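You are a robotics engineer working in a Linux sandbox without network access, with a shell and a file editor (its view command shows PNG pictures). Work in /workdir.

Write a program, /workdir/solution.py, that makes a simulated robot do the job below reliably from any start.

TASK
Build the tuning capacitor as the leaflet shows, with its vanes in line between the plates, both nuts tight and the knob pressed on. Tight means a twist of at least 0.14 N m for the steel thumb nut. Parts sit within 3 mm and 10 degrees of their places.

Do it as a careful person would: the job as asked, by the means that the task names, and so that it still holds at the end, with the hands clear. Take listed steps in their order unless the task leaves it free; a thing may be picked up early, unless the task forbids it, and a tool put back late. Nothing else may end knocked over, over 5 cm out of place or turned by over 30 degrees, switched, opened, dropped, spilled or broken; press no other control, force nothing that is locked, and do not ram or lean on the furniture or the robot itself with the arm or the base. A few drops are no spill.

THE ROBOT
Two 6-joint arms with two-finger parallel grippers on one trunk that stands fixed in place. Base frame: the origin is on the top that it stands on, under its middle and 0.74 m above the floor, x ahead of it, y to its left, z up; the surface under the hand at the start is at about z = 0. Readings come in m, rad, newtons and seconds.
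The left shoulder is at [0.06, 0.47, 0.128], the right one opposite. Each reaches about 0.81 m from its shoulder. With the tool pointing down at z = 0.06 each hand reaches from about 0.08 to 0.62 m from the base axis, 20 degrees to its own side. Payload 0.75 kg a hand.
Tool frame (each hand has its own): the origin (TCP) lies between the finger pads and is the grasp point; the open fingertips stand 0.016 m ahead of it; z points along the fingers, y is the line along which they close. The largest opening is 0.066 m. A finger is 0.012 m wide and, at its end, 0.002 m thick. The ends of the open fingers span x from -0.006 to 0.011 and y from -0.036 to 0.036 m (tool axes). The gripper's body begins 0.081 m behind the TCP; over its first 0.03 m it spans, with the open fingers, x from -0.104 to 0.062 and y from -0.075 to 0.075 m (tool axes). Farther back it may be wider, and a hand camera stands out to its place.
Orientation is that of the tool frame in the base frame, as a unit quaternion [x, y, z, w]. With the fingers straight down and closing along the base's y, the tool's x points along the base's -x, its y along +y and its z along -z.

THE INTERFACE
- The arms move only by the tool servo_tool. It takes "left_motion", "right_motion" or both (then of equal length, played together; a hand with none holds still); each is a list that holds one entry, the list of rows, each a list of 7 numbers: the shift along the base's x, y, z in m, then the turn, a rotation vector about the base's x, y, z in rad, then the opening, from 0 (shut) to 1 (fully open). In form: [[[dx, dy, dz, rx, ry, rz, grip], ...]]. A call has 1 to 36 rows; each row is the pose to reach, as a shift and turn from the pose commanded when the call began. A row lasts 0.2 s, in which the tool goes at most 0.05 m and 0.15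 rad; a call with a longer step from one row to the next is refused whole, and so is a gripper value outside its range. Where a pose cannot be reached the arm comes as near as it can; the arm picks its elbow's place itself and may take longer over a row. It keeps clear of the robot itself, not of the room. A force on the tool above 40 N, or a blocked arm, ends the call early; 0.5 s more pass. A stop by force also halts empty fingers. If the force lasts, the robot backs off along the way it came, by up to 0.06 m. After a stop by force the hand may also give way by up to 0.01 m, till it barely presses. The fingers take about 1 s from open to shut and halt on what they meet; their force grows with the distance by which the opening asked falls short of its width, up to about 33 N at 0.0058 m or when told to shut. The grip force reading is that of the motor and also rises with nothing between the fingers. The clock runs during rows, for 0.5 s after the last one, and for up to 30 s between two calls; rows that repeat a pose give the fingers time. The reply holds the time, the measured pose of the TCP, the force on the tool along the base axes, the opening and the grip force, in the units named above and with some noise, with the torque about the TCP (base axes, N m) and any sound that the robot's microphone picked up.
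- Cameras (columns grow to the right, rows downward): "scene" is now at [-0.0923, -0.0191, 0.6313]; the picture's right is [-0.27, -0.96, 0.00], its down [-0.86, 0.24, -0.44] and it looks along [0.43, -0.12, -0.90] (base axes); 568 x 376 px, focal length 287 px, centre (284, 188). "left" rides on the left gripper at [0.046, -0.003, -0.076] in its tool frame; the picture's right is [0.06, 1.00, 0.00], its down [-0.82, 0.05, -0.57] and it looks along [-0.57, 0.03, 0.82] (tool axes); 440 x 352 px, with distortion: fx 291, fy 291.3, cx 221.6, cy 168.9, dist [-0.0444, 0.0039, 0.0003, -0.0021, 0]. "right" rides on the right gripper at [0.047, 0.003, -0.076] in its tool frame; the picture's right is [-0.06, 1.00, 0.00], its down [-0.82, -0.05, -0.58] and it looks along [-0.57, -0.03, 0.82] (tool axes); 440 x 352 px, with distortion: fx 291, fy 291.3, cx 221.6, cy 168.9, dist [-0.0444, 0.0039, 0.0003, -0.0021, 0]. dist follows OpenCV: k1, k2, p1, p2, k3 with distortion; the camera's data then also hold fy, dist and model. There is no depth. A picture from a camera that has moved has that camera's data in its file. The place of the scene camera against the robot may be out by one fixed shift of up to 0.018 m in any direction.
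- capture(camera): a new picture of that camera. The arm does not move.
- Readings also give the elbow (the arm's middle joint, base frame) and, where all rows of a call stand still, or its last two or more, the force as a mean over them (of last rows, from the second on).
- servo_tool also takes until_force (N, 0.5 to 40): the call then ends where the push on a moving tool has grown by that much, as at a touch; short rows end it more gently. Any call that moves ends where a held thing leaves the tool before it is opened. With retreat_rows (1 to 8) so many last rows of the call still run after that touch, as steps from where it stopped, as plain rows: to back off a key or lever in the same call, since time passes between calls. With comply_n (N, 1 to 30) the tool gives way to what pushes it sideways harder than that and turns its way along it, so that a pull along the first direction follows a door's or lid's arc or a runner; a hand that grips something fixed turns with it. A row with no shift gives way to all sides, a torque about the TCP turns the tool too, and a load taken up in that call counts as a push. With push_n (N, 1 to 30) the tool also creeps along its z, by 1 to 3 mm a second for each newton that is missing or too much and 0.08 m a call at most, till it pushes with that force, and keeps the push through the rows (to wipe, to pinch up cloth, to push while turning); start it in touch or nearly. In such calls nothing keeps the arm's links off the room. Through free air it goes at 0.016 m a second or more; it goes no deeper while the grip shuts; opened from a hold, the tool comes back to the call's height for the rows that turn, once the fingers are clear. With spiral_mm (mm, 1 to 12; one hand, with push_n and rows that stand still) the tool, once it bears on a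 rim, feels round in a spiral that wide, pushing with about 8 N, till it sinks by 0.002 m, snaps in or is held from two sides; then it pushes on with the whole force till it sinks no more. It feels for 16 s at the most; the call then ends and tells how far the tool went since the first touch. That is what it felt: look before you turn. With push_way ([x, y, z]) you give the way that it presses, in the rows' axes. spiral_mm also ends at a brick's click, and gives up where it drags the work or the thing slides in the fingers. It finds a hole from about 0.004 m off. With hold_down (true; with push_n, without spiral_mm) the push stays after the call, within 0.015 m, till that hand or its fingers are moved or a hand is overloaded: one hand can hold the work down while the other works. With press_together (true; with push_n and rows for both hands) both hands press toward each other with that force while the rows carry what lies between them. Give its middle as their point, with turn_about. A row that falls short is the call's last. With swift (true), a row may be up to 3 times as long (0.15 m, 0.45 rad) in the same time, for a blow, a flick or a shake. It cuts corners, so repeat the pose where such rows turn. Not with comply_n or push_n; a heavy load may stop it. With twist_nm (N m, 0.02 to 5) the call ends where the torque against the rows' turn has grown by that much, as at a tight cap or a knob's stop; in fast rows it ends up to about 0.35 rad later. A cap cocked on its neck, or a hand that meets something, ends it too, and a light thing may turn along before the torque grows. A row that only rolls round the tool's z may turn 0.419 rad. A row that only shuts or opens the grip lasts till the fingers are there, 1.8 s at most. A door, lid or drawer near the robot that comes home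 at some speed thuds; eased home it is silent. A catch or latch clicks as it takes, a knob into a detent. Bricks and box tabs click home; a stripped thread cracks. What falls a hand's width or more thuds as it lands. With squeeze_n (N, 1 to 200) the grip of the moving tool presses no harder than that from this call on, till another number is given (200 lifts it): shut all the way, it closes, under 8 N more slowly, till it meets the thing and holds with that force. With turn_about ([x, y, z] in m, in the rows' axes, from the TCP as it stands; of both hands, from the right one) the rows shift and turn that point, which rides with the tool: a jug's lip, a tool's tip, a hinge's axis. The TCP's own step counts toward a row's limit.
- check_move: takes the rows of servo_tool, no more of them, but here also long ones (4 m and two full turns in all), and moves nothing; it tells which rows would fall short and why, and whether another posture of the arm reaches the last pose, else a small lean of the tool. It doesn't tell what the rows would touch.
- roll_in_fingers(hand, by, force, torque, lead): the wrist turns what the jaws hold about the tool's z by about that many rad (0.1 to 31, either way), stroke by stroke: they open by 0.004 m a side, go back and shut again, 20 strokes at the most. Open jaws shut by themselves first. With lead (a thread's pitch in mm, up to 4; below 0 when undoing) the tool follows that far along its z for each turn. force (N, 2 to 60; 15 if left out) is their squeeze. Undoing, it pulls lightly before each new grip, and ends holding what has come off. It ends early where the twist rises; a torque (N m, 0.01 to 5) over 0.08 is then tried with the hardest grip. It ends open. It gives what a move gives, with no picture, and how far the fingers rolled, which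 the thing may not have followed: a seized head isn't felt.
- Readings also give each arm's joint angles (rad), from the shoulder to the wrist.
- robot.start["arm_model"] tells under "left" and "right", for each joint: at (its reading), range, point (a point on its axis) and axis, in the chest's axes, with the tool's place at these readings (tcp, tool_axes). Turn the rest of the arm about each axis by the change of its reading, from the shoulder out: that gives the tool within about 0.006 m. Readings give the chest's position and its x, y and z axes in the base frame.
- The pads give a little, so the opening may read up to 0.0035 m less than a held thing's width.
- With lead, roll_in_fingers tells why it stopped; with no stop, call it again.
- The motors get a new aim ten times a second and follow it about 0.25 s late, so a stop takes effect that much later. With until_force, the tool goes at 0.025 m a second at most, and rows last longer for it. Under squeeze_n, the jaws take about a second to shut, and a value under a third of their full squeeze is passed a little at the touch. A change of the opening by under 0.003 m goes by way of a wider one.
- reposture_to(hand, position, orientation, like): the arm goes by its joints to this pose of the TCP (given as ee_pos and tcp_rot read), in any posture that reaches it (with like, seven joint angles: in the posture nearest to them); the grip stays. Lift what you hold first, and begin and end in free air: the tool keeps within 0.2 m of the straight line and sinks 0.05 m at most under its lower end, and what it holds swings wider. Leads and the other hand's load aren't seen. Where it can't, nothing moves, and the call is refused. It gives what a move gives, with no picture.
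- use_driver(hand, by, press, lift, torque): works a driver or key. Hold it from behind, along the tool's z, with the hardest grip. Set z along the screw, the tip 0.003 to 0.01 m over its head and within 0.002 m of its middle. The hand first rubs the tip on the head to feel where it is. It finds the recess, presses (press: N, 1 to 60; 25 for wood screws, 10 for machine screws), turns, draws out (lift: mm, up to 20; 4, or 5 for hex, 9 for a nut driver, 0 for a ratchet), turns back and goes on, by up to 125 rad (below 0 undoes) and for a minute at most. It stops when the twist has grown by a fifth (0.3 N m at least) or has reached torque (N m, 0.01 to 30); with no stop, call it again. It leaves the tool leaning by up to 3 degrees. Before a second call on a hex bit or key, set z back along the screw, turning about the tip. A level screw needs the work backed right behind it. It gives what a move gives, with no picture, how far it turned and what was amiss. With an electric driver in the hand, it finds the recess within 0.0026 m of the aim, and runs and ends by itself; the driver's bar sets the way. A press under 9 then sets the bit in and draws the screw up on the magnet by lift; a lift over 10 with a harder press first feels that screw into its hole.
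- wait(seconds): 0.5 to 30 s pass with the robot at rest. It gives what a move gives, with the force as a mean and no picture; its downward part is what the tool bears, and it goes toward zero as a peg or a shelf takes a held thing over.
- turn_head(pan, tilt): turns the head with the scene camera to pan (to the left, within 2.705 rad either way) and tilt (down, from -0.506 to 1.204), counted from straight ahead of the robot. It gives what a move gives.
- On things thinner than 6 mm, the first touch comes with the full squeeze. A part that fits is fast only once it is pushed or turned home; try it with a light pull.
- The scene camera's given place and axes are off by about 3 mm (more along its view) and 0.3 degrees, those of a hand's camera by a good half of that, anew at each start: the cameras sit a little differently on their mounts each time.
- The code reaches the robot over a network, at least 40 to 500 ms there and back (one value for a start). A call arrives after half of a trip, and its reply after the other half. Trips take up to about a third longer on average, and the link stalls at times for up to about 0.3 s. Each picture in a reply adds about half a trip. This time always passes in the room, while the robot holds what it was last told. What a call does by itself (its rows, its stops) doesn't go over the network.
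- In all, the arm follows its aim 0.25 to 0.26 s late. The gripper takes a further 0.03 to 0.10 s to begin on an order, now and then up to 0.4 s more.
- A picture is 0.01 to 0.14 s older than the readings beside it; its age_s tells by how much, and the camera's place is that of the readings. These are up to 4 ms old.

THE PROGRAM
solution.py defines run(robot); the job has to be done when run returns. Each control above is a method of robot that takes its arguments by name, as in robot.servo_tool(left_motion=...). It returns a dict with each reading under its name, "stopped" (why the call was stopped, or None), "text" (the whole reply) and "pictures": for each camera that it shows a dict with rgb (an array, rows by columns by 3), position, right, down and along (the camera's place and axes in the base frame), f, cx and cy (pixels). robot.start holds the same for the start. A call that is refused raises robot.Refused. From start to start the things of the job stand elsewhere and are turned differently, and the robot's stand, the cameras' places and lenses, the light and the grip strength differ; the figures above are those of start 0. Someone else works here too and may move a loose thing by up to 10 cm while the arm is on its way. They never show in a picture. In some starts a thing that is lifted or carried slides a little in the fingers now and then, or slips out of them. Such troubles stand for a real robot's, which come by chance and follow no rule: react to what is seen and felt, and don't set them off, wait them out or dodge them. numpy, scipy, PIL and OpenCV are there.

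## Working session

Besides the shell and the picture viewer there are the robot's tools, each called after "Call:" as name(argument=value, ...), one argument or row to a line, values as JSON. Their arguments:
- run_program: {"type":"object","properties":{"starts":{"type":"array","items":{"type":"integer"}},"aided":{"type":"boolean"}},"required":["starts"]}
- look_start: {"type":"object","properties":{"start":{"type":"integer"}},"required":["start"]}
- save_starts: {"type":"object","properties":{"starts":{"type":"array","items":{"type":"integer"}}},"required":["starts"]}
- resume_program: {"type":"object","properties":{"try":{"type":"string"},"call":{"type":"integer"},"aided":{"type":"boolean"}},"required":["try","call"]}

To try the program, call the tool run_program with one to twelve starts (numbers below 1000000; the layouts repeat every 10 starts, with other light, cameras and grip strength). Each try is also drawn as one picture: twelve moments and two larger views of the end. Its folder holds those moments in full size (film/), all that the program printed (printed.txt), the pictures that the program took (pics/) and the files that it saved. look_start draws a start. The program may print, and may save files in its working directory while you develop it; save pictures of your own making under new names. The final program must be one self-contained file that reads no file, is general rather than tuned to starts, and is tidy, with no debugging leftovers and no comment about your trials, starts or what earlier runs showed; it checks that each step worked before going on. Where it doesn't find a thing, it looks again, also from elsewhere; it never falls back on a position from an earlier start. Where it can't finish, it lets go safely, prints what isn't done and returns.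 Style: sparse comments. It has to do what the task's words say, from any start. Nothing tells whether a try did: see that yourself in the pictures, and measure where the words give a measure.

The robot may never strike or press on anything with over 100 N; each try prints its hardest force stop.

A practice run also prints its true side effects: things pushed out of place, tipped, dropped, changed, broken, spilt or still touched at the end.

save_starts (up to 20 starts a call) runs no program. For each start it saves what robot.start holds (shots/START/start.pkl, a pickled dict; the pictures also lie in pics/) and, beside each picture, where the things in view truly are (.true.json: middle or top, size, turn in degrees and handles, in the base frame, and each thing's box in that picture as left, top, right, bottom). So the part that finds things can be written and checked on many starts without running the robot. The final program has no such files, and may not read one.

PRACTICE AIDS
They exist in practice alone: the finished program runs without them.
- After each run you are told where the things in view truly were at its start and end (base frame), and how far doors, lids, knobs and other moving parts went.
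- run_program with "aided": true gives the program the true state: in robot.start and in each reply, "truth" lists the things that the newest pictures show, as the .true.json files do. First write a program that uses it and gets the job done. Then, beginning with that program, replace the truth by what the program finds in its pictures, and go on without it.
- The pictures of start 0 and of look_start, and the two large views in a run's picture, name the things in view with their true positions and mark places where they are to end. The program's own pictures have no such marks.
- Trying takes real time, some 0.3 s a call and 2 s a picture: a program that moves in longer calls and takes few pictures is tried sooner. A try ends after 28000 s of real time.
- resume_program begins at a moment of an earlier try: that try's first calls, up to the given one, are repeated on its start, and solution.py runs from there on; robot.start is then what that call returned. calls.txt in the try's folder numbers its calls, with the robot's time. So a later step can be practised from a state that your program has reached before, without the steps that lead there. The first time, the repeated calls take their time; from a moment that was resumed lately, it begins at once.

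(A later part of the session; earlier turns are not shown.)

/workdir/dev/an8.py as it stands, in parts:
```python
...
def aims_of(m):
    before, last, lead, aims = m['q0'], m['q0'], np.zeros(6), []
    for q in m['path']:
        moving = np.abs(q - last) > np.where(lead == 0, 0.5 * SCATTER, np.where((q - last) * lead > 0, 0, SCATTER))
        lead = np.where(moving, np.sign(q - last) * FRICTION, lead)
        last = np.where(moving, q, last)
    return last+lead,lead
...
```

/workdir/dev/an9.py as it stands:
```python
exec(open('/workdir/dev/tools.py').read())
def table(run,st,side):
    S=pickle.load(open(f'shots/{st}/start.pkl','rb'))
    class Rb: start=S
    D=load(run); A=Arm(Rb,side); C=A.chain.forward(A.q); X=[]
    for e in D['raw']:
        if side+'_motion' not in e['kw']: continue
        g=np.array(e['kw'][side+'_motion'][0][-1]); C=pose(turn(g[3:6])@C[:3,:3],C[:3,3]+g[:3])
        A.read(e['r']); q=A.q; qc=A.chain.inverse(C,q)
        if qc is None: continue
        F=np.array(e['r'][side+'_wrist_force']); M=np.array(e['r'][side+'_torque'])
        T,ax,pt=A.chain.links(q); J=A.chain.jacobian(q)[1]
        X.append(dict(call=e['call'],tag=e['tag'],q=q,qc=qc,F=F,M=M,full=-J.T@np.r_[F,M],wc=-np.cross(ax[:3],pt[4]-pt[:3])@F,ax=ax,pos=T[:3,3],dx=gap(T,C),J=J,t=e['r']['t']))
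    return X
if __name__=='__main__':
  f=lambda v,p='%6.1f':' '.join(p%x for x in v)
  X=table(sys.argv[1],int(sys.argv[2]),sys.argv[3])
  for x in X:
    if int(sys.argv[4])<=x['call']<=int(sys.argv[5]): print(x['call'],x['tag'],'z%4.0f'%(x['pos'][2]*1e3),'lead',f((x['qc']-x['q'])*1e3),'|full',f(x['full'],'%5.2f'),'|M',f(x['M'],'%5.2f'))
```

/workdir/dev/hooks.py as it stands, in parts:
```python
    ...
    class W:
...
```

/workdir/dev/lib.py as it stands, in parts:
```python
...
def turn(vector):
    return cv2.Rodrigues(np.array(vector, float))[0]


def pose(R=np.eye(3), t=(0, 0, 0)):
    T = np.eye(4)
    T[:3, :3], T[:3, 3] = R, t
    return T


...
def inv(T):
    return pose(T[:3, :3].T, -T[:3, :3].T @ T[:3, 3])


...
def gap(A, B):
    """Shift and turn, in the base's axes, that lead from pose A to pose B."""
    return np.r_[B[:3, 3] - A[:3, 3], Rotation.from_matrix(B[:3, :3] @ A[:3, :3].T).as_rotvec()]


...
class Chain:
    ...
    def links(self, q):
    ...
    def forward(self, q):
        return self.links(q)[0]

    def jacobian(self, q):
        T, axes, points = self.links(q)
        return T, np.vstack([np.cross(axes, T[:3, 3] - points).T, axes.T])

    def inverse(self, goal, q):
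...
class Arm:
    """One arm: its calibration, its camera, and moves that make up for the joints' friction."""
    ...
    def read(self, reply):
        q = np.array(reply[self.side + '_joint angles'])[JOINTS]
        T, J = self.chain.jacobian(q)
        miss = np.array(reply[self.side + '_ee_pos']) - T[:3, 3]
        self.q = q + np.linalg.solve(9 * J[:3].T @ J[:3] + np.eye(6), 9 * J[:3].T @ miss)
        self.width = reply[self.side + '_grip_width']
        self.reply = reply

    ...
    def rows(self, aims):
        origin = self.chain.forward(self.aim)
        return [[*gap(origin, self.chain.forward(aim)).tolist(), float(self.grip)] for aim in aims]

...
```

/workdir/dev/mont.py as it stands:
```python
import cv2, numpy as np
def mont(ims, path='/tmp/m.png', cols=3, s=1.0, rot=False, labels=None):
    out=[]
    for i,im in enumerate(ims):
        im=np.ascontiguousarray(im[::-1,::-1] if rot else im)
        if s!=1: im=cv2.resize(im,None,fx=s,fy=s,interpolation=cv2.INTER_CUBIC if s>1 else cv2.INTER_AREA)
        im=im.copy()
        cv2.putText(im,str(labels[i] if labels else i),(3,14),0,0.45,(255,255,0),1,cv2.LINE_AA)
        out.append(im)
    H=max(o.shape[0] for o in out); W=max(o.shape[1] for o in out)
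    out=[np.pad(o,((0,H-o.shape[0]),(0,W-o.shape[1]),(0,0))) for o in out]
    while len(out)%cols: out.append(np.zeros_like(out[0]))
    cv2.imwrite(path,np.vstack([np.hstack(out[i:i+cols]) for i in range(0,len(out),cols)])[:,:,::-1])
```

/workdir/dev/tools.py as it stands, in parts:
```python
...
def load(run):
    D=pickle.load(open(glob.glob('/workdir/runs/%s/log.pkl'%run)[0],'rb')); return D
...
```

```bash
cd /workdir && cat > dev/an10.py <<'E'
exec(open('/workdir/dev/an9.py').read().split("if __name__")[0])
f=lambda v,p='%6.1f':' '.join(p%x for x in v)
X=table(sys.argv[1],int(sys.argv[2]),sys.argv[3])
K=np.array([150,150,300,100,100,30.])
for x in X:
    if int(sys.argv[4])<=x['call']<=int(sys.argv[5]):
        tau=np.r_[x['wc'],-x['ax'][3:]@x['M']]
        e=tau/K-(x['qc']-x['q']); d=x['J']@e; a=x['ax'][1]; r=np.cross(a,[0,0,1])
        print(x['call'],x['tag'],'t%4.0f z%4.0f'%(x['t'],x['pos'][2]*1e3),'q3 %.2f'%x['q'][2],'tau',f(tau[[0,1,2,4]],'%5.2f'),'| e',f(e[[0,1,2,4]]*1e3),'| rad,tan,z,pitch',f(np.array([d[:3]@r,d[:3]@a,d[2],d[3:]@a])*1e3))
E
python3 dev/an10.py 008_start0 0 left 27 100
```

```text
29 go t  82 z 156 q3 0.80 tau -0.27  0.34  1.50 -0.36 | e  -11.0   17.0  -22.2   27.8 | rad,tan,z,pitch   -1.3    1.2   -2.3   22.7
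30 down t  83 z 139 q3 0.87 tau -0.09 -0.67  1.37 -0.35 | e  -10.2   13.8  -22.6   28.9 | rad,tan,z,pitch   -1.4    0.2   -0.5   20.3
31 down t  85 z 121 q3 0.93 tau  0.36 -1.04  0.89 -0.29 | e   -4.4    9.5  -12.8   24.3 | rad,tan,z,pitch   -2.3   -2.2   -1.1   21.2
32 down t  87 z 107 q3 0.98 tau -0.01 -0.70  1.74 -0.38 | e   -9.3    6.6   -4.7   18.5 | rad,tan,z,pitch   -2.9    0.3   -2.1   20.7
33 down t  88 z  87 q3 1.03 tau -0.38  2.35  1.05 -0.30 | e  -10.4   -1.4    5.1   13.1 | rad,tan,z,pitch   -3.9    0.7   -0.7   17.1
34 down t  90 z  70 q3 1.06 tau -0.22  1.07  1.58 -0.37 | e  -12.6   -5.1    5.1   14.7 | rad,tan,z,pitch   -4.0    1.3    1.3   15.0
35 down t  91 z  62 q3 1.09 tau -0.04 -1.10  1.45 -0.40 | e  -10.0    1.0   -0.5   17.7 | rad,tan,z,pitch   -3.6    0.6   -0.3   18.6
36 up t  93 z  71 q3 1.05 tau  0.03 -2.60 -2.23  0.36 | e   -9.1    3.7    2.7   16.6 | rad,tan,z,pitch   -4.3    0.1   -2.6   23.3
37 up t  95 z  86 q3 1.00 tau  0.20 -2.84 -2.33  0.42 | e   -5.3   11.5  -14.3   26.3 | rad,tan,z,pitch   -2.4   -1.1   -1.7   23.9
38 up t  97 z  98 q3 0.97 tau  0.04 -3.89 -2.37  0.28 | e   -6.0    6.2   -6.7   18.1 | rad,tan,z,pitch   -2.3   -0.7   -1.2   18.0
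39 up t  99 z 113 q3 0.92 tau  0.47 -3.79 -2.33  0.36 | e   -5.0   10.5  -12.6   25.1 | rad,tan,z,pitch   -2.5   -1.3   -1.6   23.2
40 up t 101 z 129 q3 0.87 tau  0.07 -3.98 -1.77  0.13 | e  -10.5   10.5  -17.0   23.5 | rad,tan,z,pitch   -1.4    1.3   -0.4   17.3
41 up t 103 z 147 q3 0.80 tau -0.13 -2.63 -2.09  0.35 | e  -11.8   16.6  -21.2   26.9 | rad,tan,z,pitch   -1.4    1.0   -2.4   22.4
42 down t 104 z 131 q3 0.86 tau  0.39 -3.04  1.02 -0.38 | e   -8.3   14.0  -25.9   30.8 | rad,tan,z,pitch   -1.2   -0.6    0.4   19.2
43 down t 106 z 115 q3 0.92 tau  0.49 -2.52  1.48 -0.37 | e   -7.6   14.8  -15.3   25.4 | rad,tan,z,pitch   -2.1   -0.2   -3.1   25.3
44 down t 108 z 102 q3 0.97 tau -0.05 -2.14  1.55 -0.41 | e  -10.9   12.3  -12.3   25.4 | rad,tan,z,pitch   -2.7    1.0   -2.7   25.7
45 down t 110 z  89 q3 1.02 tau  0.25 -1.78  1.41 -0.33 | e   -7.8    5.3   -5.5   20.3 | rad,tan,z,pitch   -3.0    0.2   -1.1   20.6
46 down t 112 z  80 q3 1.05 tau  0.32  2.28  1.73 -0.38 | e   -4.5    7.1   -8.6   22.9 | rad,tan,z,pitch   -2.9   -1.4   -1.1   21.9
47 down t 115 z  57 q3 1.08 tau -0.61  2.31  1.91 -0.35 | e  -11.8    1.7    0.9   21.2 | rad,tan,z,pitch   -4.7    2.2   -1.0   24.3
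48 up t 117 z  70 q3 1.05 tau -0.04 -2.57  0.79 -0.36 | e  -10.9    7.0   10.4    9.2 | rad,tan,z,pitch   -5.0    1.5   -6.6   27.0
49 up t 120 z  86 q3 1.00 tau  0.62 -2.94 -0.12 -0.31 | e   -6.0   13.4  -10.2   20.4 | rad,tan,z,pitch   -2.3   -1.7   -4.0   24.0
50 up t 122 z  99 q3 0.96 tau  0.35 -4.32 -2.43  0.39 | e   -7.8    5.3  -14.5   29.8 | rad,tan,z,pitch   -2.9   -0.8    1.7   21.0
51 up t 125 z 114 q3 0.93 tau  0.26 -3.38 -2.12  0.37 | e   -8.9    4.1    0.4   16.6 | rad,tan,z,pitch   -3.5    0.4   -2.2   21.4
52 up t 128 z 136 q3 0.86 tau  0.11 -1.33 -0.10 -0.29 | e  -10.1   19.1  -20.0   24.6 | rad,tan,z,pitch   -1.0    0.8   -4.1   24.0
53 up t 130 z 153 q3 0.80 tau -0.01 -1.39 -2.00  0.36 | e  -11.1   16.6  -29.6   33.6 | rad,tan,z,pitch   -1.3    0.9    0.0   20.9
54 up t 132 z 183 q3 0.61 tau -0.09  1.56 -1.03  0.39 | e   -8.3   17.6  -32.2   35.3 | rad,tan,z,pitch   -1.9    0.5    0.1   20.7
55 j0 t 133 z 183 q3 0.60 tau  0.43  1.33 -0.05  0.08 | e   -5.0   19.4  -34.0   33.8 | rad,tan,z,pitch   -1.3   -0.9   -0.4   19.3
56 j0 t 135 z 183 q3 0.59 tau  0.09  2.00 -0.72  0.39 | e   -5.7   27.1  -43.8   42.0 | rad,tan,z,pitch   -1.3   -0.5   -1.6   25.3
57 j0 t 136 z 183 q3 0.59 tau  0.16  1.96 -0.78  0.38 | e   -5.3   31.7  -51.1   45.9 | rad,tan,z,pitch   -0.9   -0.7   -1.9   26.4
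58 j0 t 138 z 183 q3 0.59 tau  0.41  1.85  1.07 -0.35 | e   -4.9   29.5  -42.7   36.6 | rad,tan,z,pitch   -0.3   -0.9   -3.2   23.3
59 j0 t 139 z 181 q3 0.60 tau  0.00  1.23  1.50 -0.34 | e   -9.7   25.0  -32.8   29.3 | rad,tan,z,pitch   -0.3    0.6   -3.7   21.7
60 j0 t 141 z 179 q3 0.60 tau  0.49  1.24  1.54 -0.39 | e   -7.9   24.8  -27.5   27.3 | rad,tan,z,pitch   -0.6   -0.3   -5.1   24.8
61 j0 t 142 z 179 q3 0.60 tau  0.34  0.47  0.74 -0.29 | e   -8.5   20.0  -30.0   28.3 | rad,tan,z,pitch   -0.7    0.0   -1.9   18.3
62 j0 t 144 z 179 q3 0.61 tau -0.23  0.55  1.20 -0.37 | e  -10.3   19.9  -26.4   26.2 | rad,tan,z,pitch   -0.8    0.9   -2.8   19.7
63 j0 t 146 z 178 q3 0.61 tau -0.67  0.14  1.05 -0.30 | e  -11.4   17.4  -26.1   26.5 | rad,tan,z,pitch   -1.0    1.6   -1.6   17.9
64 j0 t 147 z 178 q3 0.61 tau -0.27  0.16  0.39 -0.03 | e   -8.6   17.9  -29.1   29.8 | rad,tan,z,pitch   -1.2    0.1   -1.0   18.8
65 j0 t 149 z 177 q3 0.61 tau -0.22 -0.38  0.81 -0.27 | e   -8.1   13.3  -20.8   25.3 | rad,tan,z,pitch   -1.6   -0.2   -0.9   17.9
66 j0 t 150 z 177 q3 0.61 tau -0.34  0.65  0.04  0.09 | e   -8.7   21.3  -25.4   30.6 | rad,tan,z,pitch   -1.7    0.4   -3.8   26.6
67 j0 t 152 z 177 q3 0.61 tau -0.49  0.30  0.03  0.03 | e  -12.1   19.2  -26.9   30.5 | rad,tan,z,pitch   -1.6    1.6   -2.3   22.9
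68 j0 t 153 z 178 q3 0.60 tau -0.04  0.47 -1.24  0.38 | e   -7.9   21.5  -36.5   37.0 | rad,tan,z,pitch   -1.5   -0.5   -0.7   22.1
69 j1 t 155 z 178 q3 0.61 tau  0.13  0.91  1.26 -0.39 | e   -6.7   14.9  -24.7   27.2 | rad,tan,z,pitch   -1.4   -0.9   -0.7   17.6
70 j1 t 156 z 176 q3 0.61 tau -0.19  1.14  0.51  0.03 | e   -8.6    8.4  -21.6   27.8 | rad,tan,z,pitch   -2.3    0.8    1.9   14.8
71 j1 t 158 z 176 q3 0.61 tau -0.17  2.27  1.64 -0.31 | e   -8.4    8.6  -16.0   22.9 | rad,tan,z,pitch   -2.0   -0.1    0.1   15.8
72 j1 t 160 z 168 q3 0.61 tau -0.32  1.74 -0.26  0.02 | e   -9.9   14.1  -27.7   31.2 | rad,tan,z,pitch   -1.9    1.1    0.7   17.8
73 j1 t 161 z 165 q3 0.61 tau  0.10  1.50 -0.09 -0.03 | e   -8.0   11.5  -27.1   30.5 | rad,tan,z,pitch   -1.9   -0.2    1.9   15.1
74 j1 t 163 z 161 q3 0.61 tau -0.25  1.45  0.28 -0.26 | e  -10.3   10.3  -25.7   28.1 | rad,tan,z,pitch   -1.6    0.9    2.1   12.9
75 j1 t 164 z 158 q3 0.61 tau  0.09  2.02  1.49 -0.39 | e   -8.3    9.9  -19.3   23.5 | rad,tan,z,pitch   -1.6   -0.3    0.4   14.3
76 j1 t 166 z 156 q3 0.61 tau  0.11  1.00  0.79 -0.41 | e   -8.2   15.6  -23.9   26.4 | rad,tan,z,pitch   -1.4   -0.1   -1.2   18.2
77 j1 t 167 z 158 q3 0.60 tau  0.21  1.06 -0.99  0.35 | e   -7.4   26.0  -38.6   41.6 | rad,tan,z,pitch   -2.0   -0.5   -2.3   29.1
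78 j1 t 169 z 156 q3 0.61 tau  0.73 -1.48  0.42 -0.28 | e   -3.7   14.3  -21.4   22.7 | rad,tan,z,pitch   -1.0   -2.3   -1.3   15.8
79 j1 t 170 z 160 q3 0.59 tau  0.09 -1.10 -0.81  0.06 | e   -7.0   27.6  -45.2   40.8 | rad,tan,z,pitch   -0.9   -0.5   -1.4   23.4
80 j1 t 172 z 157 q3 0.61 tau -0.16 -3.51 -0.20 -0.25 | e   -8.8   16.2  -26.0   25.1 | rad,tan,z,pitch   -0.8   -0.0   -1.0   15.4
81 j1 t 173 z 158 q3 0.61 tau  0.67 -2.95 -1.45  0.11 | e   -2.6   26.2  -31.9   29.1 | rad,tan,z,pitch   -0.4   -2.9   -4.6   23.5
82 j1 t 175 z 161 q3 0.60 tau  0.03 -3.90 -2.25  0.35 | e   -6.7   27.8  -43.5   36.9 | rad,tan,z,pitch   -0.3   -0.7   -2.1   21.3
83 j2 t 176 z 163 q3 0.60 tau  0.26 -3.20  0.29 -0.30 | e   -5.2   25.2  -35.1   29.7 | rad,tan,z,pitch   -0.1   -1.5   -3.1   19.9
84 j2 t 178 z 163 q3 0.61 tau  0.10 -3.25  0.40 -0.39 | e   -6.0   23.0  -32.8   24.0 | rad,tan,z,pitch    0.6   -1.1   -2.7   14.4
85 j2 t 180 z 163 q3 0.62 tau -0.28 -2.98  0.50 -0.21 | e   -8.6   21.1  -29.7   25.3 | rad,tan,z,pitch   -0.1    0.0   -2.5   16.9
86 j2 t 181 z 163 q3 0.62 tau  0.06 -3.21 -0.69  0.34 | e   -6.7   17.5  -33.3   30.6 | rad,tan,z,pitch   -0.8   -0.7    0.5   14.9
87 j2 t 183 z 160 q3 0.64 tau  0.22 -3.23  0.51 -0.37 | e   -5.4   14.5  -17.1   18.5 | rad,tan,z,pitch   -0.7   -1.3   -2.6   16.0
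88 j2 t 184 z 159 q3 0.64 tau  0.14 -3.38 -0.16 -0.03 | e   -6.0   11.4  -17.6   19.6 | rad,tan,z,pitch   -1.0   -1.4   -0.8   13.5
89 j2 t 186 z 160 q3 0.64 tau  0.01 -2.31 -1.38  0.41 | e   -6.8   18.4  -27.4   30.7 | rad,tan,z,pitch   -1.5   -0.6   -1.5   21.7
90 j2 t 187 z 160 q3 0.64 tau -0.15 -2.14 -0.80 -0.04 | e   -7.9   19.5  -23.8   28.4 | rad,tan,z,pitch   -1.6   -0.3   -3.2   24.3
91 j2 t 189 z 164 q3 0.63 tau  0.06 -2.15  0.31 -0.39 | e   -7.3   19.0  -26.7   26.2 | rad,tan,z,pitch   -0.8   -0.6   -2.2   18.7
92 j2 t 190 z 165 q3 0.62 tau -0.44 -1.28 -0.80 -0.06 | e  -10.5   25.9  -34.9   32.2 | rad,tan,z,pitch   -0.6    1.0   -3.4   23.4
93 j2 t 192 z 169 q3 0.61 tau -0.17 -0.96 -0.26 -0.04 | e   -8.8   28.2  -40.8   37.1 | rad,tan,z,pitch   -0.7    0.2   -3.0   24.7
94 j2 t 194 z 166 q3 0.62 tau -0.27 -2.32  0.65 -0.38 | e  -10.4   16.8  -21.3   22.0 | rad,tan,z,pitch   -0.8    0.7   -2.7   17.7
95 j2 t 195 z 166 q3 0.62 tau -0.52 -1.91 -0.56  0.06 | e  -12.1   20.1  -23.6   28.5 | rad,tan,z,pitch   -1.6    1.7   -3.6   25.1
96 j2 t 197 z 170 q3 0.60 tau -0.20 -1.50 -1.42  0.18 | e  -10.1   24.5  -37.2   36.8 | rad,tan,z,pitch   -1.3    0.6   -2.1   24.3
97 j3 t 198 z 171 q3 0.60 tau  0.08 -1.27 -1.13  0.18 | e   -8.3   25.3  -37.5   36.7 | rad,tan,z,pitch   -1.2    0.3   -2.4   24.7
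98 j3 t 200 z 171 q3 0.60 tau -0.11 -1.06 -1.44  0.29 | e   -9.2   27.3  -40.9   38.2 | rad,tan,z,pitch   -0.9    1.2   -2.5   24.7
99 j3 t 202 z 171 q3 0.60 tau  0.44 -1.56  0.29 -0.38 | e   -5.6   21.9  -33.1   27.5 | rad,tan,z,pitch   -0.1   -1.8   -2.0   16.4
100 j3 t 203 z 172 q3 0.60 tau -0.27 -1.65  0.16 -0.35 | e  -10.3   20.5  -33.0   27.6 | rad,tan,z,pitch   -0.2    1.3   -1.2   15.1
```

```bash
cd /workdir && cat > dev/an11.py <<'E'
exec(open('/workdir/dev/tools.py').read())
from scipy.optimize import least_squares
f=lambda v,p='%6.1f':' '.join(p%x for x in v)
def table(run,st,side):
    S=pickle.load(open(f'shots/{st}/start.pkl','rb'))
    class Rb: start=S
    D=load(run); A=Arm(Rb,side); C=A.chain.forward(A.q); X=[]
    for e in [dict(call=0,tag='start',r=S,kw={side+'_motion':[[[0]*7]]})]+D['raw']:
        if side+'_motion' not in e['kw']: continue
        g=np.array(e['kw'][side+'_motion'][0][-1],float); C=pose(turn(g[3:6])@C[:3,:3],C[:3,3]+g[:3])
        A.read(e['r']); q=A.q
        F=np.array(e['r'][side+'_wrist_force']); M=np.array(e['r'][side+'_torque'])
        T,ax,pt=A.chain.links(q); J=A.chain.jacobian(q)[1]
        X.append(dict(call=e['call'],tag=e['tag'],q=q,C=C,tau=np.r_[-np.cross(ax[:3],pt[4]-pt[:3])@F,-ax[3:]@M],J=J,lev=np.r_[np.cross(ax[1:3],pt[4]-pt[1:3])[:,2],np.cross(ax[1],pt[2]-pt[1])[2],J[2,4],J[2,3]],size=np.linalg.norm(g[:3]),rot=np.linalg.norm(g[3:6])))
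    return A,X
A,X=table(sys.argv[1],int(sys.argv[2]),sys.argv[3])
X=[x for k,x in enumerate(X) if x['tag'] is None or x['tag'][0]!='j' or k%3==0]
def res(p):
    out=[]
    for x in X:
        C=pose(x['C'][:3,:3]@turn(p[3:6]*1e-3),x['C'][:3,3]+p[:3]*1e-3)
        d=np.linalg.solve(x['J'],gap(A.chain.forward(x['q']),C)); qc=x['q']+d
        qc=qc+np.linalg.solve(A.chain.jacobian(qc)[1],gap(A.chain.forward(qc),C))
        sag=np.array([0,-p[6]*x['lev'][0]-p[7]*x['lev'][2],-p[8]*x['lev'][1],-p[9]*x['lev'][4],-p[10]*x['lev'][3],0])
        out.append((qc-x['q'])*1e3+sag-x['tau']*p[11:17])
    return np.array(out)
p0=np.r_[np.zeros(11),6,6.6,3.3,10,10,30]
sig=np.r_[[20]*3,[30]*3,[100]*5,2,2,1,4,4,10]
s=least_squares(lambda p:np.r_[res(p).ravel()/3,(p-p0)/sig],p0,loss='soft_l1')
print(s.x); R=res(s.x); print('rms',R.std(0))
for x,r in zip(X,R):
    if x['tag'] is None or x['tag'] in('start','go','far') or x['call']%4==0: print(x['call'],x['tag'],'size %3.0f rot %.1f'%(x['size']*1e3,x['rot']),f(r),'|',f(x['J']@r))
E
python3 dev/an11.py 008_start0 0 left; python3 dev/an11.py 008_start6 6 right | head -20
```

```text
[ -0.4    1.74  10.64  20.59 -11.89   0.55  29.15  26.84   5.06 -62.53 -56.24   1.95   7.17   2.92   8.76   6.14  20.73]
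rms [3.2  4.71 7.73 2.09 5.78 4.1 ]
0 start size   0 rot 0.0   -2.1    0.9    4.3    2.2   -4.0   -2.1 |    0.8    0.0   -1.7   -0.2    2.4   -0.7
1 None size 357 rot 0.5  -17.7   -2.7    4.3    1.1   -0.0  -23.7 |    0.6    3.2   -0.8   -0.4    1.3   -6.2
7 None size 377 rot 0.5    1.5   -3.4   -4.8    1.5    6.4   -7.8 |   -1.1    0.3    3.0   -2.1    1.2   -9.4
9 None size  74 rot 1.0    1.1    2.6   -5.1    1.3    1.6   -0.7 |   -0.7   -0.7    0.1   -1.1    1.3   -1.9
11 None size 143 rot 2.6   -1.5   -3.8    5.0   -1.3   -6.5   -5.1 |    1.1    0.0    0.5   -4.6   -2.7   -3.5
13 None size 129 rot 1.2    0.2   -0.3   -5.5    3.4   -3.4    2.9 |    0.1   -2.2    2.3   -9.9    0.6    3.6
15 None size 112 rot 0.4    1.9    4.8   -6.9   -0.4    7.5    3.4 |   -0.9   -0.2   -0.3    5.1    0.7    1.8
17 None size 421 rot 0.8  -14.2    0.4   -5.7    1.9    7.9  -13.8 |    0.4    2.3    1.6   -0.6    3.7    0.4
29 go size 428 rot 1.1    0.8   -5.2    5.2    0.0   -5.2   -2.0 |   -0.4   -0.1    1.2   -4.9   -1.4   -2.9
32 down size  15 rot 0.0    0.3   -0.5   -1.5   -0.6   -0.8   -3.7 |    0.1   -0.5    0.7   -2.4   -1.1   -4.1
36 up size  20 rot 0.0    0.3    1.1   -6.0   -0.7    2.0    0.1 |    0.3   -1.0    1.1   -2.5   -1.5   -0.3
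40 up size  15 rot 0.0    1.9    1.9    1.9    1.3   -0.4    1.2 |   -1.3   -0.1   -1.5    2.8    2.1   -0.7
44 down size  15 rot 0.0    1.7   -5.3    6.2   -0.5   -7.7   -1.3 |   -0.6   -0.5    0.9   -6.4   -2.4   -3.2
48 up size  37 rot 0.0    1.7   -2.1  -12.5    2.1    6.7   -2.9 |   -0.7   -2.2    4.7   -8.2   -0.2   -4.0
52 up size  15 rot 0.0    1.7   -8.2    5.6   -0.1   -3.4    0.1 |   -1.0    0.2    2.6   -5.6   -1.8   -1.7
60 j0 size   1 rot 0.0    1.4   -5.6   -3.3   -0.1    1.5    0.1 |   -0.7   -0.1    3.9   -7.0   -2.1   -1.3
72 j1 size   4 rot 0.0   -0.3    2.4    1.5    1.2   -3.0    1.0 |    0.1   -0.5   -1.7    0.5    1.2    1.0
84 j2 size   1 rot 0.0   -2.3   -1.8    2.8    0.5    4.6    0.7 |    0.7    1.7    0.3    5.3    2.0    3.1
96 j2 size   1 rot 0.0    0.3   -3.6    5.2   -1.3   -5.5    1.4 |    0.2   -0.2    0.4   -3.4   -2.5    1.2
108 j3 size   1 rot 0.0    1.7    4.1   -6.9   -2.0    6.4    1.9 |   -0.5   -0.0   -0.1    4.0   -1.0    0.7
120 j4 size   1 rot 0.0   -2.4    4.4   -4.0    3.1    3.3    0.3 |    0.6    0.1   -1.2    2.7    4.0    2.2
132 j5 size   0 rot 0.0   -1.7    8.5  -11.2    0.6    6.6    1.0 |    0.9   -0.3   -1.3    3.6    1.6    2.8
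139 far size 224 rot 0.4    5.6    2.9    8.1   -1.3   -4.7    7.5 |   -1.6    0.5   -3.3    6.2   -0.8    1.7
140 far size  26 rot 0.0   -0.1    1.1   -2.0   -1.0   -0.9   -0.9 |    0.3   -0.7    0.2   -1.6   -1.2   -0.9
141 far size  34 rot 0.0   -0.2    2.6   -6.2   -1.6    3.3    3.8 |    0.5   -0.9    1.0   -0.3   -1.8    4.0
142 far size 249 rot 1.0   -4.3    7.3  -12.4    3.0    3.7    0.2 |    2.3   -0.8    0.2   -3.0    1.5    4.6
143 far size  19 rot 0.0   -0.8    1.5   -2.6   -0.4   -2.5   -2.0 |    1.0   -0.5    0.0   -2.7   -2.4   -1.3
144 far size  11 rot 0.0   -0.0   -6.2    5.0   -1.4   -7.8    1.7 |    0.4    0.0    1.3   -6.2   -6.7    1.5
145 far size 252 rot 2.0   -0.3    0.7    0.2   -0.6    1.1   -3.3 |   -0.0    0.3   -0.2    1.8    1.0   -3.1
146 far size  27 rot 0.0    2.1    1.1   -0.2    0.3   -3.8    4.0 |    0.2   -1.0   -0.2   -2.3   -1.9    1.9
147 far size  26 rot 0.0    4.7   -4.4    0.8   -2.3   -4.9    1.5 |   -0.1   -0.7    0.6   -4.8   -7.4   -3.2
[-1.26 -0.63  2.45 -5.53 -9.57 -0.35 31.32 22.49 20.1   5.75 -4.17  5.26  6.44  3.15  9.15 11.3  28.79]
rms [1.97 8.31 3.84 2.2  3.9  3.23]
0 start size   0 rot 0.0    1.6   -0.7    4.2   -1.2   -1.5    0.1 |   -0.3    0.0   -1.0   -2.0    0.9    1.1
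3 None size 117 rot 0.5   -4.2   -7.9    5.6    2.4    0.0  -10.3 |   -1.5   -1.2   -0.2    3.1   -0.9    6.4
18 None size 270 rot 0.4    2.4    8.0   -6.3   -2.8    0.8   -0.7 |    0.2    1.9   -0.9   -3.2   -2.1    3.4
20 None size  83 rot 1.0    1.8   -1.1   -0.0    0.6   -0.8    3.4 |   -0.8    0.2    0.5    1.9    0.3   -1.7
22 None size 148 rot 2.6   -0.7    3.7    4.3   -4.1   -4.5   -0.7 |    1.0   -0.5   -2.9   -5.1   -1.8    0.2
24 None size 138 rot 1.2    3.3   -5.5    0.0   -2.0   -1.8    7.3 |   -0.5    0.2    1.6    5.7   -2.7   -3.5
26 None size 108 rot 0.4    1.7    0.1    0.8   -0.0   -2.2    0.1 |   -0.5    0.4   -0.3    1.2   -0.4    1.6
28 go size  40 rot 1.2   -4.0    4.4    0.1    0.8   -0.8   -0.4 |    1.5   -0.3   -1.8   -3.2    2.0   -3.8
32 down size  15 rot 0.0    0.2    3.4    7.1   -0.1   -0.8    3.6 |   -0.8   -2.0   -3.4   -9.2    3.4   -3.3
36 up size  28 rot 0.0    0.3    9.3    4.1    2.0    5.2   -0.8 |   -1.4   -2.4   -4.9  -16.7    8.2    0.5
40 up size  15 rot 0.0   -2.8   -3.4   -1.8    1.0   -2.6    0.7 |    1.2    0.5    1.9    7.6   -1.8   -3.8
44 down size  15 rot 0.0   -1.7    0.8    3.8    2.3    1.6    0.9 |   -0.3   -1.5   -1.4   -5.0    4.2   -3.5
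48 up size  28 rot 0.0   -0.7    7.4    3.7    1.2    0.3   -2.0 |   -0.5   -1.5   -4.1  -10.3    5.1    0.8
52 up size  15 rot 0.0    0.5   -4.9   -1.7    0.1   -3.2   -3.0 |    0.2    1.0    2.5    9.2   -3.3    3.4
60 j0 size   1 rot 0.0    0.5   -4.4    2.6    0.5   -3.5   -5.6 |   -0.3   -0.0    1.1    5.3   -1.4    5.9
72 j1 size   3 rot 0.0    0.1    4.5   -1.7   -1.0    2.7    3.9 |    0.2    0.0   -1.4   -5.6    1.0   -3.6
84 j2 size   2 rot 0.0   -1.5   -4.7   -1.0    1.2    4.4    3.9 |    0.0   -1.0    2.2    1.5    0.7   -5.5
96 j3 size   1 rot 0.0   -1.8   -0.7    1.4    3.5   -4.0    3.2 |    0.2    0.4   -0.1    4.3    2.2   -5.3
```

```bash
cd /workdir && cat > dev/an12.py <<'E'
exec(open('/workdir/dev/tools.py').read())
f=lambda v,p='%6.2f':' '.join(p%x for x in v)
for run,st in (('007',0),('008',0),('007',3),('008',3),('007',6),('008',6),('007',9)):
    S=pickle.load(open(f'shots/{st}/start.pkl','rb'))
    class Rb: start=S
    D=load(f'{run}_start{st}'); raw={e['call']:e['r'] for e in D.get('raw',[])}
    for side in('left','right'):
        A=Arm(Rb,side); rows=[[] for _ in range(6)]
        for m in D['moves']:
            if m['side']!=side: continue
            p=np.vstack([m['q0'],m['path']]); end=p[-1]-p[max(0,len(p)-4)]; got=m['q']-m['q0']
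            T,ax,pt=A.chain.links(m['q']); lev=np.cross(ax[:3],pt[4]-pt[:3])
            tau=np.r_[-lev@m['F'],-ax[3:]@np.array(raw[m['call']][side+'_torque']) if raw else np.zeros(3)]
            for j in range(6):
                if abs(end[j])>(.012,.02,.02,.01,.01,.01)[j] and abs(got[j])>.012 and got[j]*end[j]>0: rows[j].append([tau[j],np.sign(end[j]),-lev[1,2],-lev[2,2]])
        s=f'{run} {st} {side:5}'
        for j in range(6):
            R=np.array(rows[j])
            if len(R)<8 or (j>2 and not raw): continue
            B=np.c_[R[:,1],np.ones(len(R))] if j!=1 else np.c_[R[:,1],R[:,1]*(R[:,2]-.4),R[:,2]]
            c=np.linalg.lstsq(B,R[:,0],rcond=None)[0]; s+=' |J%d n%d '%(j+1,len(R))+f(c,'%.2f')+' (%.2f)'%(R[:,0]-B@c).std()
        print(s)
E
python3 dev/an12.py; for s in 3 6 9; do echo == $s; grep -v "^\[27\|^$" runs/007_start$s/printed.txt | sed -n '/STEP/,$p' | grep -v "approach\|jaws" | cut -c1-150 | sed 's/  */ /g'; done | grep -v "refine" | head -120
```

```text
007 0 left  |J3 n9 1.50 0.05 (0.87)
007 0 right |J2 n8 2.28 -5.12 -1.57 (0.26) |J3 n11 1.78 0.12 (0.88)
008 0 left  |J3 n33 1.46 -0.01 (0.90) |J5 n35 0.28 -0.08 (0.21) |J6 n8 0.01 0.01 (0.02)
008 0 right
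007 3 left  |J3 n9 1.11 0.31 (1.18)
007 3 right
008 3 left  |J3 n35 1.76 -0.19 (0.75) |J5 n35 0.26 -0.03 (0.11) |J6 n8 0.02 0.01 (0.02)
008 3 right
007 6 left 
007 6 right |J1 n9 0.33 -0.05 (0.13) |J2 n23 2.50 1.96 -1.80 (0.27) |J3 n29 2.09 -0.24 (0.32)
008 6 left 
008 6 right |J2 n10 2.82 3.07 -2.21 (0.73) |J3 n24 2.46 0.15 (1.58) |J5 n34 0.36 -0.07 (0.24) |J6 n9 0.02 0.01 (0.02)
007 9 left 
007 9 right |J1 n8 0.27 -0.01 (0.12) |J2 n28 2.21 3.14 -1.74 (0.31) |J3 n31 1.85 -0.28 (0.32)
== 3
[29 75s] STEP plate
[30 75s] check every row is in reach
[41 116s] settle n=0 miss 0.55 dz -0.6
[42 117s] settle n=0 miss 0.60 dz 0.8
[44 119s] held v17 0.92 w42.0 at [35.01 6.6 14.24] by [-0.54 0.1 -0.1 -1.1 -5.62 -0.24] in foot [-101.72 208.37 8.77]
[46 125s] move z 154.2 miss [ 0.86 -0.67 -5.86 2.4 4.19 6.15] F [ 5.2 -18.4 5.9]
[47 125s] held v18 0.89 w42.0 at [35.02 6.52 14.26] by [ 0. -0.09 0.01 -0.75 -0.21 -0.54] in foot [ 12.77 -1.07 131.33]
[47 125s] cal v18 False 1.00 n18 cost 5.6 top moved [-0.73 0.13 0.15]
[49 127s] held v19 0.84 w42.0 at [35. 6.51 14.27] by [-0.02 -0.01 0.01 -0.69 -0.59 -1.2 ] in foot [ 10.25 -1.37 115.13]
[49 127s] cal v19 False 1.00 n18 cost 7.1 top moved [-0.86 0.17 0.17]
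[55 136s] settle n=6 miss 0.26 dz -0.6
[56 138s] move z 128.3 miss [-0.91 1.15 -1.73 4.27 3.53 -0.19] F [ 3.8 -11.5 2. ]
[57 138s] held v20 0.85 w42.0 at [35.06 6.52 14.27] by [ 0.06 0.01 0.01 -1.25 -0.27 1.59] in foot [ 10.34 1. 105.11]
[58 140s] move z 107.3 miss [-1.56 1.74 -0.75 -0. 5.51 -1.74] F [ 1.4 -4.7 2.3]
[59 140s] held v21 0.82 w42.0 at [35.12 6.5 14.24] by [ 0.07 -0.02 -0.04 -0.62 0.02 -0.6 ] in foot [ 9.66 1.67 84.42]
[60 142s] move z 90.6 miss [-2.19 1.54 4.58 -6.19 2.16 -3.4 ] F [ 0.9 -4.8 5.3]
[61 142s] held v22 0.83 w42.0 at [35.17 6.5 14.18] by [ 0.05 -0.01 -0.06 -0.04 0.06 -0.42] in foot [ 9.24 1.54 67.92]
[62 144s] move z 70.0 miss [ -2.25 1.64 6.11 -14.63 -2.47 -3.29] F [-3.4 2.8 3. ]
[63 144s] held v23 0.43 w42.0 at [35.73 6.52 14.26] by [0.56 0.02 0.09 0.08 8.47 3.32] in foot [ 9.14 0.8 47.41]
Traceback (most recent call last):
 File "solution.py", line 1341, in run
 try: go(robot)
 ~~^^^^^^^
 File "solution.py", line 1356, in go
 h.insert(arm, seat)
 ~~~~~~~~^^^^^^^^^^^
 File "solution.py", line 1232, in insert
 raise Trouble(f'the {seat.kind.name} sticks')
<run_path>.Trouble: the plate sticks
real 322.395544052124 cpu 39.788121492
== 6
[29 72s] STEP sleeve
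[30 72s] check every row is in reach
[34 100s] move z 159.8 miss [ 1.02 -1.67 -8.69 -19.68 -4.82 -1.28] F [ 0.4 -20.7 -7. ]
[39 106s] move z 43.4 miss [ 1.17 -1.66 -7.95 -17.82 -1.9 -5.12] F [ 2.2 23.7 -1.4]
[43 111s] settle n=2 miss 0.97 dz -0.1
[51 120s] move z 174.6 miss [ -0.34 1.12 6.07 3.47 -18.99 1.05] F [-1.3 14.3 1.5]
[59 128s] settle n=1 miss 0.33 dz 0.7
[60 130s] settle n=0 miss 0.56 dz -0.3
[62 131s] held v20 0.69 w12.3 at [ 1.64 0.26 19.96] by [-0.09 0.26 0.01 2.91 -2.97 -0.01] in foot [-146.97 -75.66 -9.6 ]
[64 137s] move z 160.0 miss [-1.35 0.63 -5.89 -1.9 7.54 3.06] F [0.8 4.5 5.8]
[65 137s] held v21 0.73 w12.3 at [ 1.72 0.26 19.97] by [ 0.08 0. 0.01 1.33 0.07 -0. ] in foot [ 9.21 56.71 130.92]
[65 137s] cal v21 True 0.83 n304 cost 12.1 top moved [ 0.16 -1.01 0.05]
[67 139s] held v22 0.76 w12.3 at [ 1.72 0.23 19.97] by [-0. -0.04 0. 1.13 -0.52 -0. ] in foot [ 11.28 56.04 117.5 ]
[67 139s] cal v22 True 0.81 n280 cost 3.0 top moved [ 0.01 -0.23 0.08]
[67 139s] settle n=0 miss 0.30 dz -0.5
[68 141s] move z 135.7 miss [ 0.83 -0.15 -0.13 0.1 1.48 -1.26] F [ 7.5 19.2 4.4]
[69 141s] held v23 0.76 w12.3 at [ 1.71 0.21 19.98] by [-0.01 -0.02 0.01 0.97 -0.73 -0. ] in foot [ 11.57 55.95 106.6 ]
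[70 143s] move z 115.6 miss [ 0.17 -0.11 1.76 4.68 -3.09 0.93] F [0.7 3.4 5.7]
[71 143s] held v24 0.59 w12.3 at [ 1.59 0.21 19.97] by [-0.11 -0. -0.01 1.22 0.85 0. ] in foot [11.09 55.94 86.43]
[72 145s] move z 95.5 miss [-0.22 -0.19 3.67 10.89 -2.58 2.41] F [1.5 6.1 6.8]
[73 145s] held v25 0.69 w12.3 at [ 1.64 -0.08 19.98] by [ 0.04 -0.29 0.01 -1.21 -0.72 -0. ] in foot [10.93 55.79 66.63]
[74 147s] move z 74.1 miss [-0.3 -0.29 4.31 16.23 -4.61 -1.69] F [0.3 3.5 4.2]
[75 147s] held v26 0.64 w12.3 at [ 1.62 -0.04 19.99] by [-0.02 0.04 0.01 -0.07 -0.74 -0. ] in foot [10.78 55.98 44.79]
[76 149s] move z 61.0 miss [-0.75 -0.23 4.15 17.06 -6.01 -0.66] F [2.2 9.1 6.7]
[77 149s] held v27 0.69 w12.3 at [ 1.61 -0.06 19.98] by [-0.01 -0.03 -0. -0.58 -0.82 -0. ] in foot [10.4 55.91 32.15]
[81 154s] cal v28 True 0.88 n332 cost 0.1 top moved [0.03 0.04 0.03]
[81 154s] STEP sleeve
[87 166s] move z 176.9 miss [ 0.93 -0.21 8.41 -34.98 48.99 -1.26] F [-13.6 -3.9 -3.4]
[104 183s] settle n=2 miss 0.73 dz 0.5
[106 185s] settle n=1 miss 0.64 dz -0.7
[108 187s] held v33 0.66 w12.8 at [ 2.01 0.14 19.98] by [0.28 0.14 0.03 1.47 1.8 0. ] in foot [ 146.8 -251.11 -3.98]
[111 197s] held v34 0.60 w12.8 at [ 1.96 0.18 19.99] by [-0.06 0.04 0.01 1.17 1.66 0. ] in foot [ 10.14 -57.78 136.79]
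[111 197s] cal v34 True 0.86 n260 cost 5.2 top moved [-0.16 -0.31 -0.26]
[113 199s] held v35 0.61 w12.8 at [ 1.95 0.16 20. ] by [-0. -0.02 0.01 0.86 1.71 0. ] in foot [ 11.58 -56.79 116.78]
[113 199s] cal v35 True 0.84 n227 cost 1.2 top moved [ 0.05 0.1 -0.18]
[114 201s] settle n=1 miss 0.22 dz -0.9
[115 202s] move z 137.4 miss [ 0.27 -0.15 1.53 3.57 -0.44 -2.26] F [2. 3.1 6.9]
[116 202s] held v36 0.67 w12.8 at [ 1.94 0.13 20.01] by [-0.01 -0.03 0.01 0.8 1.65 0. ] in foot [ 10.79 -55.97 108.14]
[117 204s] move z 116.4 miss [-0.03 0.3 2.46 4.49 -0.62 -1.13] F [1.5 2.5 6.3]
[118 204s] held v37 0.74 w12.8 at [ 1.89 -0.22 20. ] by [-0.05 -0.35 -0.01 -2.11 2.65 0.02] in foot [ 11.09 -56.25 87.28]
[119 206s] move z 93.5 miss [ 0.34 -0.26 1.56 4.28 -5.64 -3.17] F [2. 2.3 7.1]
[120 206s] held v38 0.63 w12.8 at [ 1.98 0.05 20.01] by [ 0.09 0.27 0.01 1.51 0.99 -0.01] in foot [ 10.98 -55.48 64.53]
[121 208s] move z 72.3 miss [ 0.26 -0.02 2.38 7.53 -6.46 0.22] F [1.1 6.3 6. ]
[122 208s] held v39 0.63 w12.8 at [ 2.01 0.12 20.02] by [ 0.02 0.07 0.02 1.04 0.39 -0.01] in foot [ 11.03 -55.65 43.32]
[123 210s] move z 60.6 miss [-0.05 0.12 3.66 10.79 -3.3 2.6 ] F [0.7 5.1 5.7]
[124 210s] held v40 0.67 w12.8 at [ 2.04 0.12 20.05] by [ 0.03 0. 0.03 0.54 -0.47 -0.01] in foot [ 10.74 -55.59 31.55]
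[128 215s] cal v41 True 0.87 n317 cost 3.0 top moved [ 0.25 -0.12 -0.01]
[128 215s] STEP end plate
[141 231s] settle n=1 miss 0.72 dz -1.0
[142 232s] settle n=0 miss 0.08 dz 1.4
[144 233s] held v45 0.94 w57.5 at [ 2.32 -10.02 15.68] by [ 0.59 -0.02 0.17 -0.05 0.59 2.39] in foot [140.23 0.42 7.93]
[145 236s] move z 162.0 miss [ 2.38 3.61 -6.56 -11.63 5.2 -8.53] F [-0.4 -2.4 -9.4]
[147 239s] held v46 0.80 w57.5 at [ 2.34 -10. 15.71] by [ 0.02 0.02 0.03 -0.22 -0.4 -0.39] in foot [ 11.53 0.54 137.38]
[147 239s] cal v46 False 1.00 n9 cost 1.2 top moved [ 0.16 -0.01 -0.04]
[149 241s] held v47 0.84 w57.5 at [ 2.32 -10.01 15.76] by [-0.03 -0.01 0.05 -0.43 -0.44 -0.2 ] in foot [ 10.82 -0.77 121.82]
[149 241s] cal v47 False 1.00 n9 cost 0.0 top moved [ 0. -0. -0.]
[154 248s] settle n=5 miss 0.22 dz 1.0
[155 250s] move z 132.2 miss [-0.13 -0.04 0.56 1.35 0.87 -0.43] F [1. 1. 4.2]
[156 250s] held v48 0.87 w57.5 at [ 2.35 -10. 15.8 ] by [ 0.03 0.01 0.04 -0.34 -0.59 -0.23] in foot [ 10.84 0.02 107.3 ]
[157 252s] move z 117.8 miss [-0.4 0.24 1.15 1.55 1.27 0.64] F [0.8 2.3 4.8]
[158 252s] held v49 0.77 w57.5 at [ 2.33 -10. 15.83] by [-0.02 -0. 0.03 -0.62 -0.41 0.24] in foot [11.07 0.45 93.2 ]
[162 256s] cal v50 True 0.92 n113 cost 2.8 top moved [ 0.3 -0.07 -0.07]
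real 551.3541474342346 cpu 50.804619481
== 9
[29 83s] STEP shaft
[30 83s] check every row is in reach
[34 111s] move z 161.8 miss [ 1.63 1.21 -6.72 -8.59 14.02 -5.49] F [-8. -8.1 -3. ]
[44 129s] settle n=3 miss 0.84 dz -0.3
[46 132s] settle n=1 miss 0.93 dz 0.4
[48 134s] held v17 0.93 w7.0 at [ 1.95 0.56 77.19] by [ 0.62 0.56 0.04 -8.9 -4.3 -14.23] in foot [ 139.3 -127.82 0.83]
[53 150s] held v18 0.90 w7.0 at [ 1.98 0.16 77.2 ] by [ 0.03 -0.41 0. 6.12 -1.24 -1.87] in foot [-19.5 -7.71 46.75]
[53 150s] cal v18 True 0.88 n228 cost 2.0 top moved [ 0.2 0.25 -0.01]
[55 152s] held v19 0.93 w7.0 at [ 1.98 0.05 77.19] by [-0. -0.1 -0.01 1.27 0.1 -1.61] in foot [-19.33 -2.85 29.66]
[55 152s] cal v19 True 0.86 n184 cost 0.3 top moved [ 0.02 -0.07 0.06]
[62 164s] settle n=7 miss 0.17 dz 0.6
[63 166s] move z 107.0 miss [ 0.58 -0.01 1.08 4. -2.14 -0.37] F [1.7 2.8 5.1]
[64 166s] held v20 0.88 w7.0 at [ 1.94 -0.03 77.18] by [-0.04 -0.08 -0. 0.84 -0.41 -0.46] in foot [-16.6 -0.14 21.05]
[65 169s] move z 93.9 miss [ 0.45 -0.67 1.48 8.25 -4.03 -0.09] F [0.9 5.2 4.9]
[66 169s] held v21 0.90 w7.0 at [ 1.94 0.09 77.18] by [-0. 0.11 -0. -1.62 -0.58 0.39] in foot [-16.55 -0.08 7.87]
[70 176s] cal v22 True 0.90 n370 cost 2.7 top moved [-0.19 0.16 -0.02]
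[70 176s] STEP vane
[75 183s] move z 179.0 miss [ 0.11 -0.8 10.51 23.24 -9.84 0.22] F [0.5 8.7 3.3]
[86 201s] settle n=4 miss 0.17 dz -0.6
[90 207s] settle n=3 miss 1.95 dz 1.7
[92 209s] held v26 0.74 w18.3 at [ 2.83 -0.21 23.47] by [-0.55 -0.21 0.06 -0.01 0.38 18.08] in foot [ -99.17 -236.18 0.31]
[94 216s] move z 169.4 miss [ 1.71 -0.08 -9.42 -16.57 9.34 -3.77] F [ -5.9 -12.9 -5.6]
[95 216s] held v27 0.77 w18.3 at [ 2.92 -0.22 23.5 ] by [ 0.09 -0.02 0.03 0.25 1.86 0.54] in foot [-15.61 -0.57 137.4 ]
[95 216s] cal v27 True 0.86 n243 cost 3.0 top moved [-0. 0.22 0.05]
```

```bash
cd /workdir && cat > dev/an13.py <<'E'
exec(open('/workdir/dev/an11.py').read().split("A,X=table")[0])
exec('def aims_of'+open('/workdir/dev/an8.py').read().split('def aims_of')[1].split('out={}')[0])
def table7(run,st,side):
    S=pickle.load(open(f'shots/{st}/start.pkl','rb'))
    class Rb: start=S
    D=load(run); A=Arm(Rb,side); C=A.chain.forward(A.q); prev=A.aim; X=[]
    for m in D['moves']:
        if m['side']!=side: continue
        aim,lead=aims_of(m)
        for g in (gap(A.chain.forward(prev),A.chain.forward(m['aim0'])),gap(A.chain.forward(m['aim0']),A.chain.forward(aim))): C=pose(turn(g[3:])@C[:3,:3],C[:3,3]+g[:3])
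        prev=m['aim']; q=m['q']; T,ax,pt=A.chain.links(q); J=A.chain.jacobian(q)[1]
        if m['kw'].get('contact'): continue
        X.append(dict(call=m['call'],tag=m['tag'],q=q,C=C,tau=np.r_[-np.cross(ax[:3],pt[4]-pt[:3])@m['F'],0,0,0],J=J,lev=np.r_[np.cross(ax[1:3],pt[4]-pt[1:3])[:,2],np.cross(ax[1],pt[2]-pt[1])[2],J[2,4],J[2,3]]))
    return A,X
sets=[table('008_start0',0,'left'),table('008_start3',3,'left'),table('008_start6',6,'right'),table7('007_start6',6,'right'),table7('007_start9',9,'right'),table7('007_start0',0,'right'),table7('007_start0',0,'left')]
for A,X in sets:
    X=[x for k,x in enumerate(X) if x['tag'] is None or x['tag'][0]!='j' or k%6==0]
    for x in X:
        x['qc']=A.chain.inverse(x['C'],x['q'])
    X=[x for x in X if x['qc'] is not None and x['q'][2]>.55]
    # linear: e = tau*k - (qc-q) = Jinv*[dp, R*dr] + sag
    rows=[];b=[];idx=[]
    for n,x in enumerate(X):
        Ji=np.linalg.inv(A.chain.jacobian((x['qc']+x['q'])/2)[1]); G=np.c_[Ji[:,:3],Ji[:,3:]@x['C'][:3,:3]]
        Sg=np.zeros((6,6)); Sg[1,0]=-x['lev'][0]; Sg[1,1]=-x['lev'][2]; Sg[2,2]=-x['lev'][1]; Sg[4,3]=1; Sg[1,4]=1; Sg[2,5]=1
        M=np.c_[G,Sg,-np.diag(x['tau'])]; y=-(x['qc']-x['q'])*1e3
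        w=np.array([1,1,1,1,1,1.]); W=x['J']*np.array([1,1,1,.25,.25,.1])[:,None]
        rows.append(W@M); b.append(W@y)
    M=np.vstack(rows); b=np.hstack(b)
    p0=np.r_[np.zeros(12),6.6,7,3.1,10,10,30]; sg=np.r_[[30]*3,[30]*3,100,100,100,10,3,3,.5,1,.5,1,1,1]
    p=np.linalg.lstsq(np.vstack([M,np.diag(1/sg)]),np.r_[b,p0/sg],rcond=None)[0]
    r=(M@p-b).reshape(-1,6)
    print(A.side,len(X),'off',f(p[:6]),'sag',f(p[6:12]),'k',f(p[12:15]),'rms',f(r.std(0),'%.1f'))
E
python3 dev/an13.py
```

```text
left 57 off   -0.3    0.9   11.1   20.1  -13.7   -0.0 sag   26.2   30.8   19.0    1.1   -0.3   -0.0 k    5.4    7.1    3.1 rms 0.9 0.8 1.6 0.9 0.6 0.3
left 57 off    0.8    0.1    5.5    0.1  -17.3    0.1 sag   28.4   29.9   22.5   -0.6   -0.5   -0.2 k    5.1    7.1    3.3 rms 0.9 0.6 1.1 0.9 0.6 0.4
right 56 off   -1.2   -0.4    1.5   -5.6   -9.5   -0.0 sag   48.3   -3.1   29.6    2.9   -4.0   -5.0 k    6.3    5.1    2.2 rms 0.8 1.1 3.1 2.3 1.1 0.3
right 58 off   -0.6   -0.5    3.3   -6.5   -9.2    0.5 sag   18.7   34.8   12.4   -0.4    2.8    4.0 k    6.4    7.5    2.8 rms 0.9 0.8 1.2 1.0 0.9 0.3
right 68 off   -1.0   -0.6    4.1   -6.4  -11.9   -1.6 sag   32.3   14.3    3.4    1.0    2.4    3.9 k    5.9    7.4    2.6 rms 1.0 1.2 1.2 1.3 0.9 0.4
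right 24 off   -0.7   -0.5    8.4  -11.5  -10.9    1.1 sag   33.0   17.9   54.8   -7.5   -0.3   -0.2 k    6.2    7.0    3.2 rms 1.0 0.9 1.2 1.0 0.8 0.3
left 22 off   -0.1    0.5   11.6   20.5  -16.4   -1.2 sag   23.5   28.7   22.1   -0.8    0.7    0.8 k    6.2    6.7    2.4 rms 0.8 1.0 1.5 1.5 0.6 0.4
```

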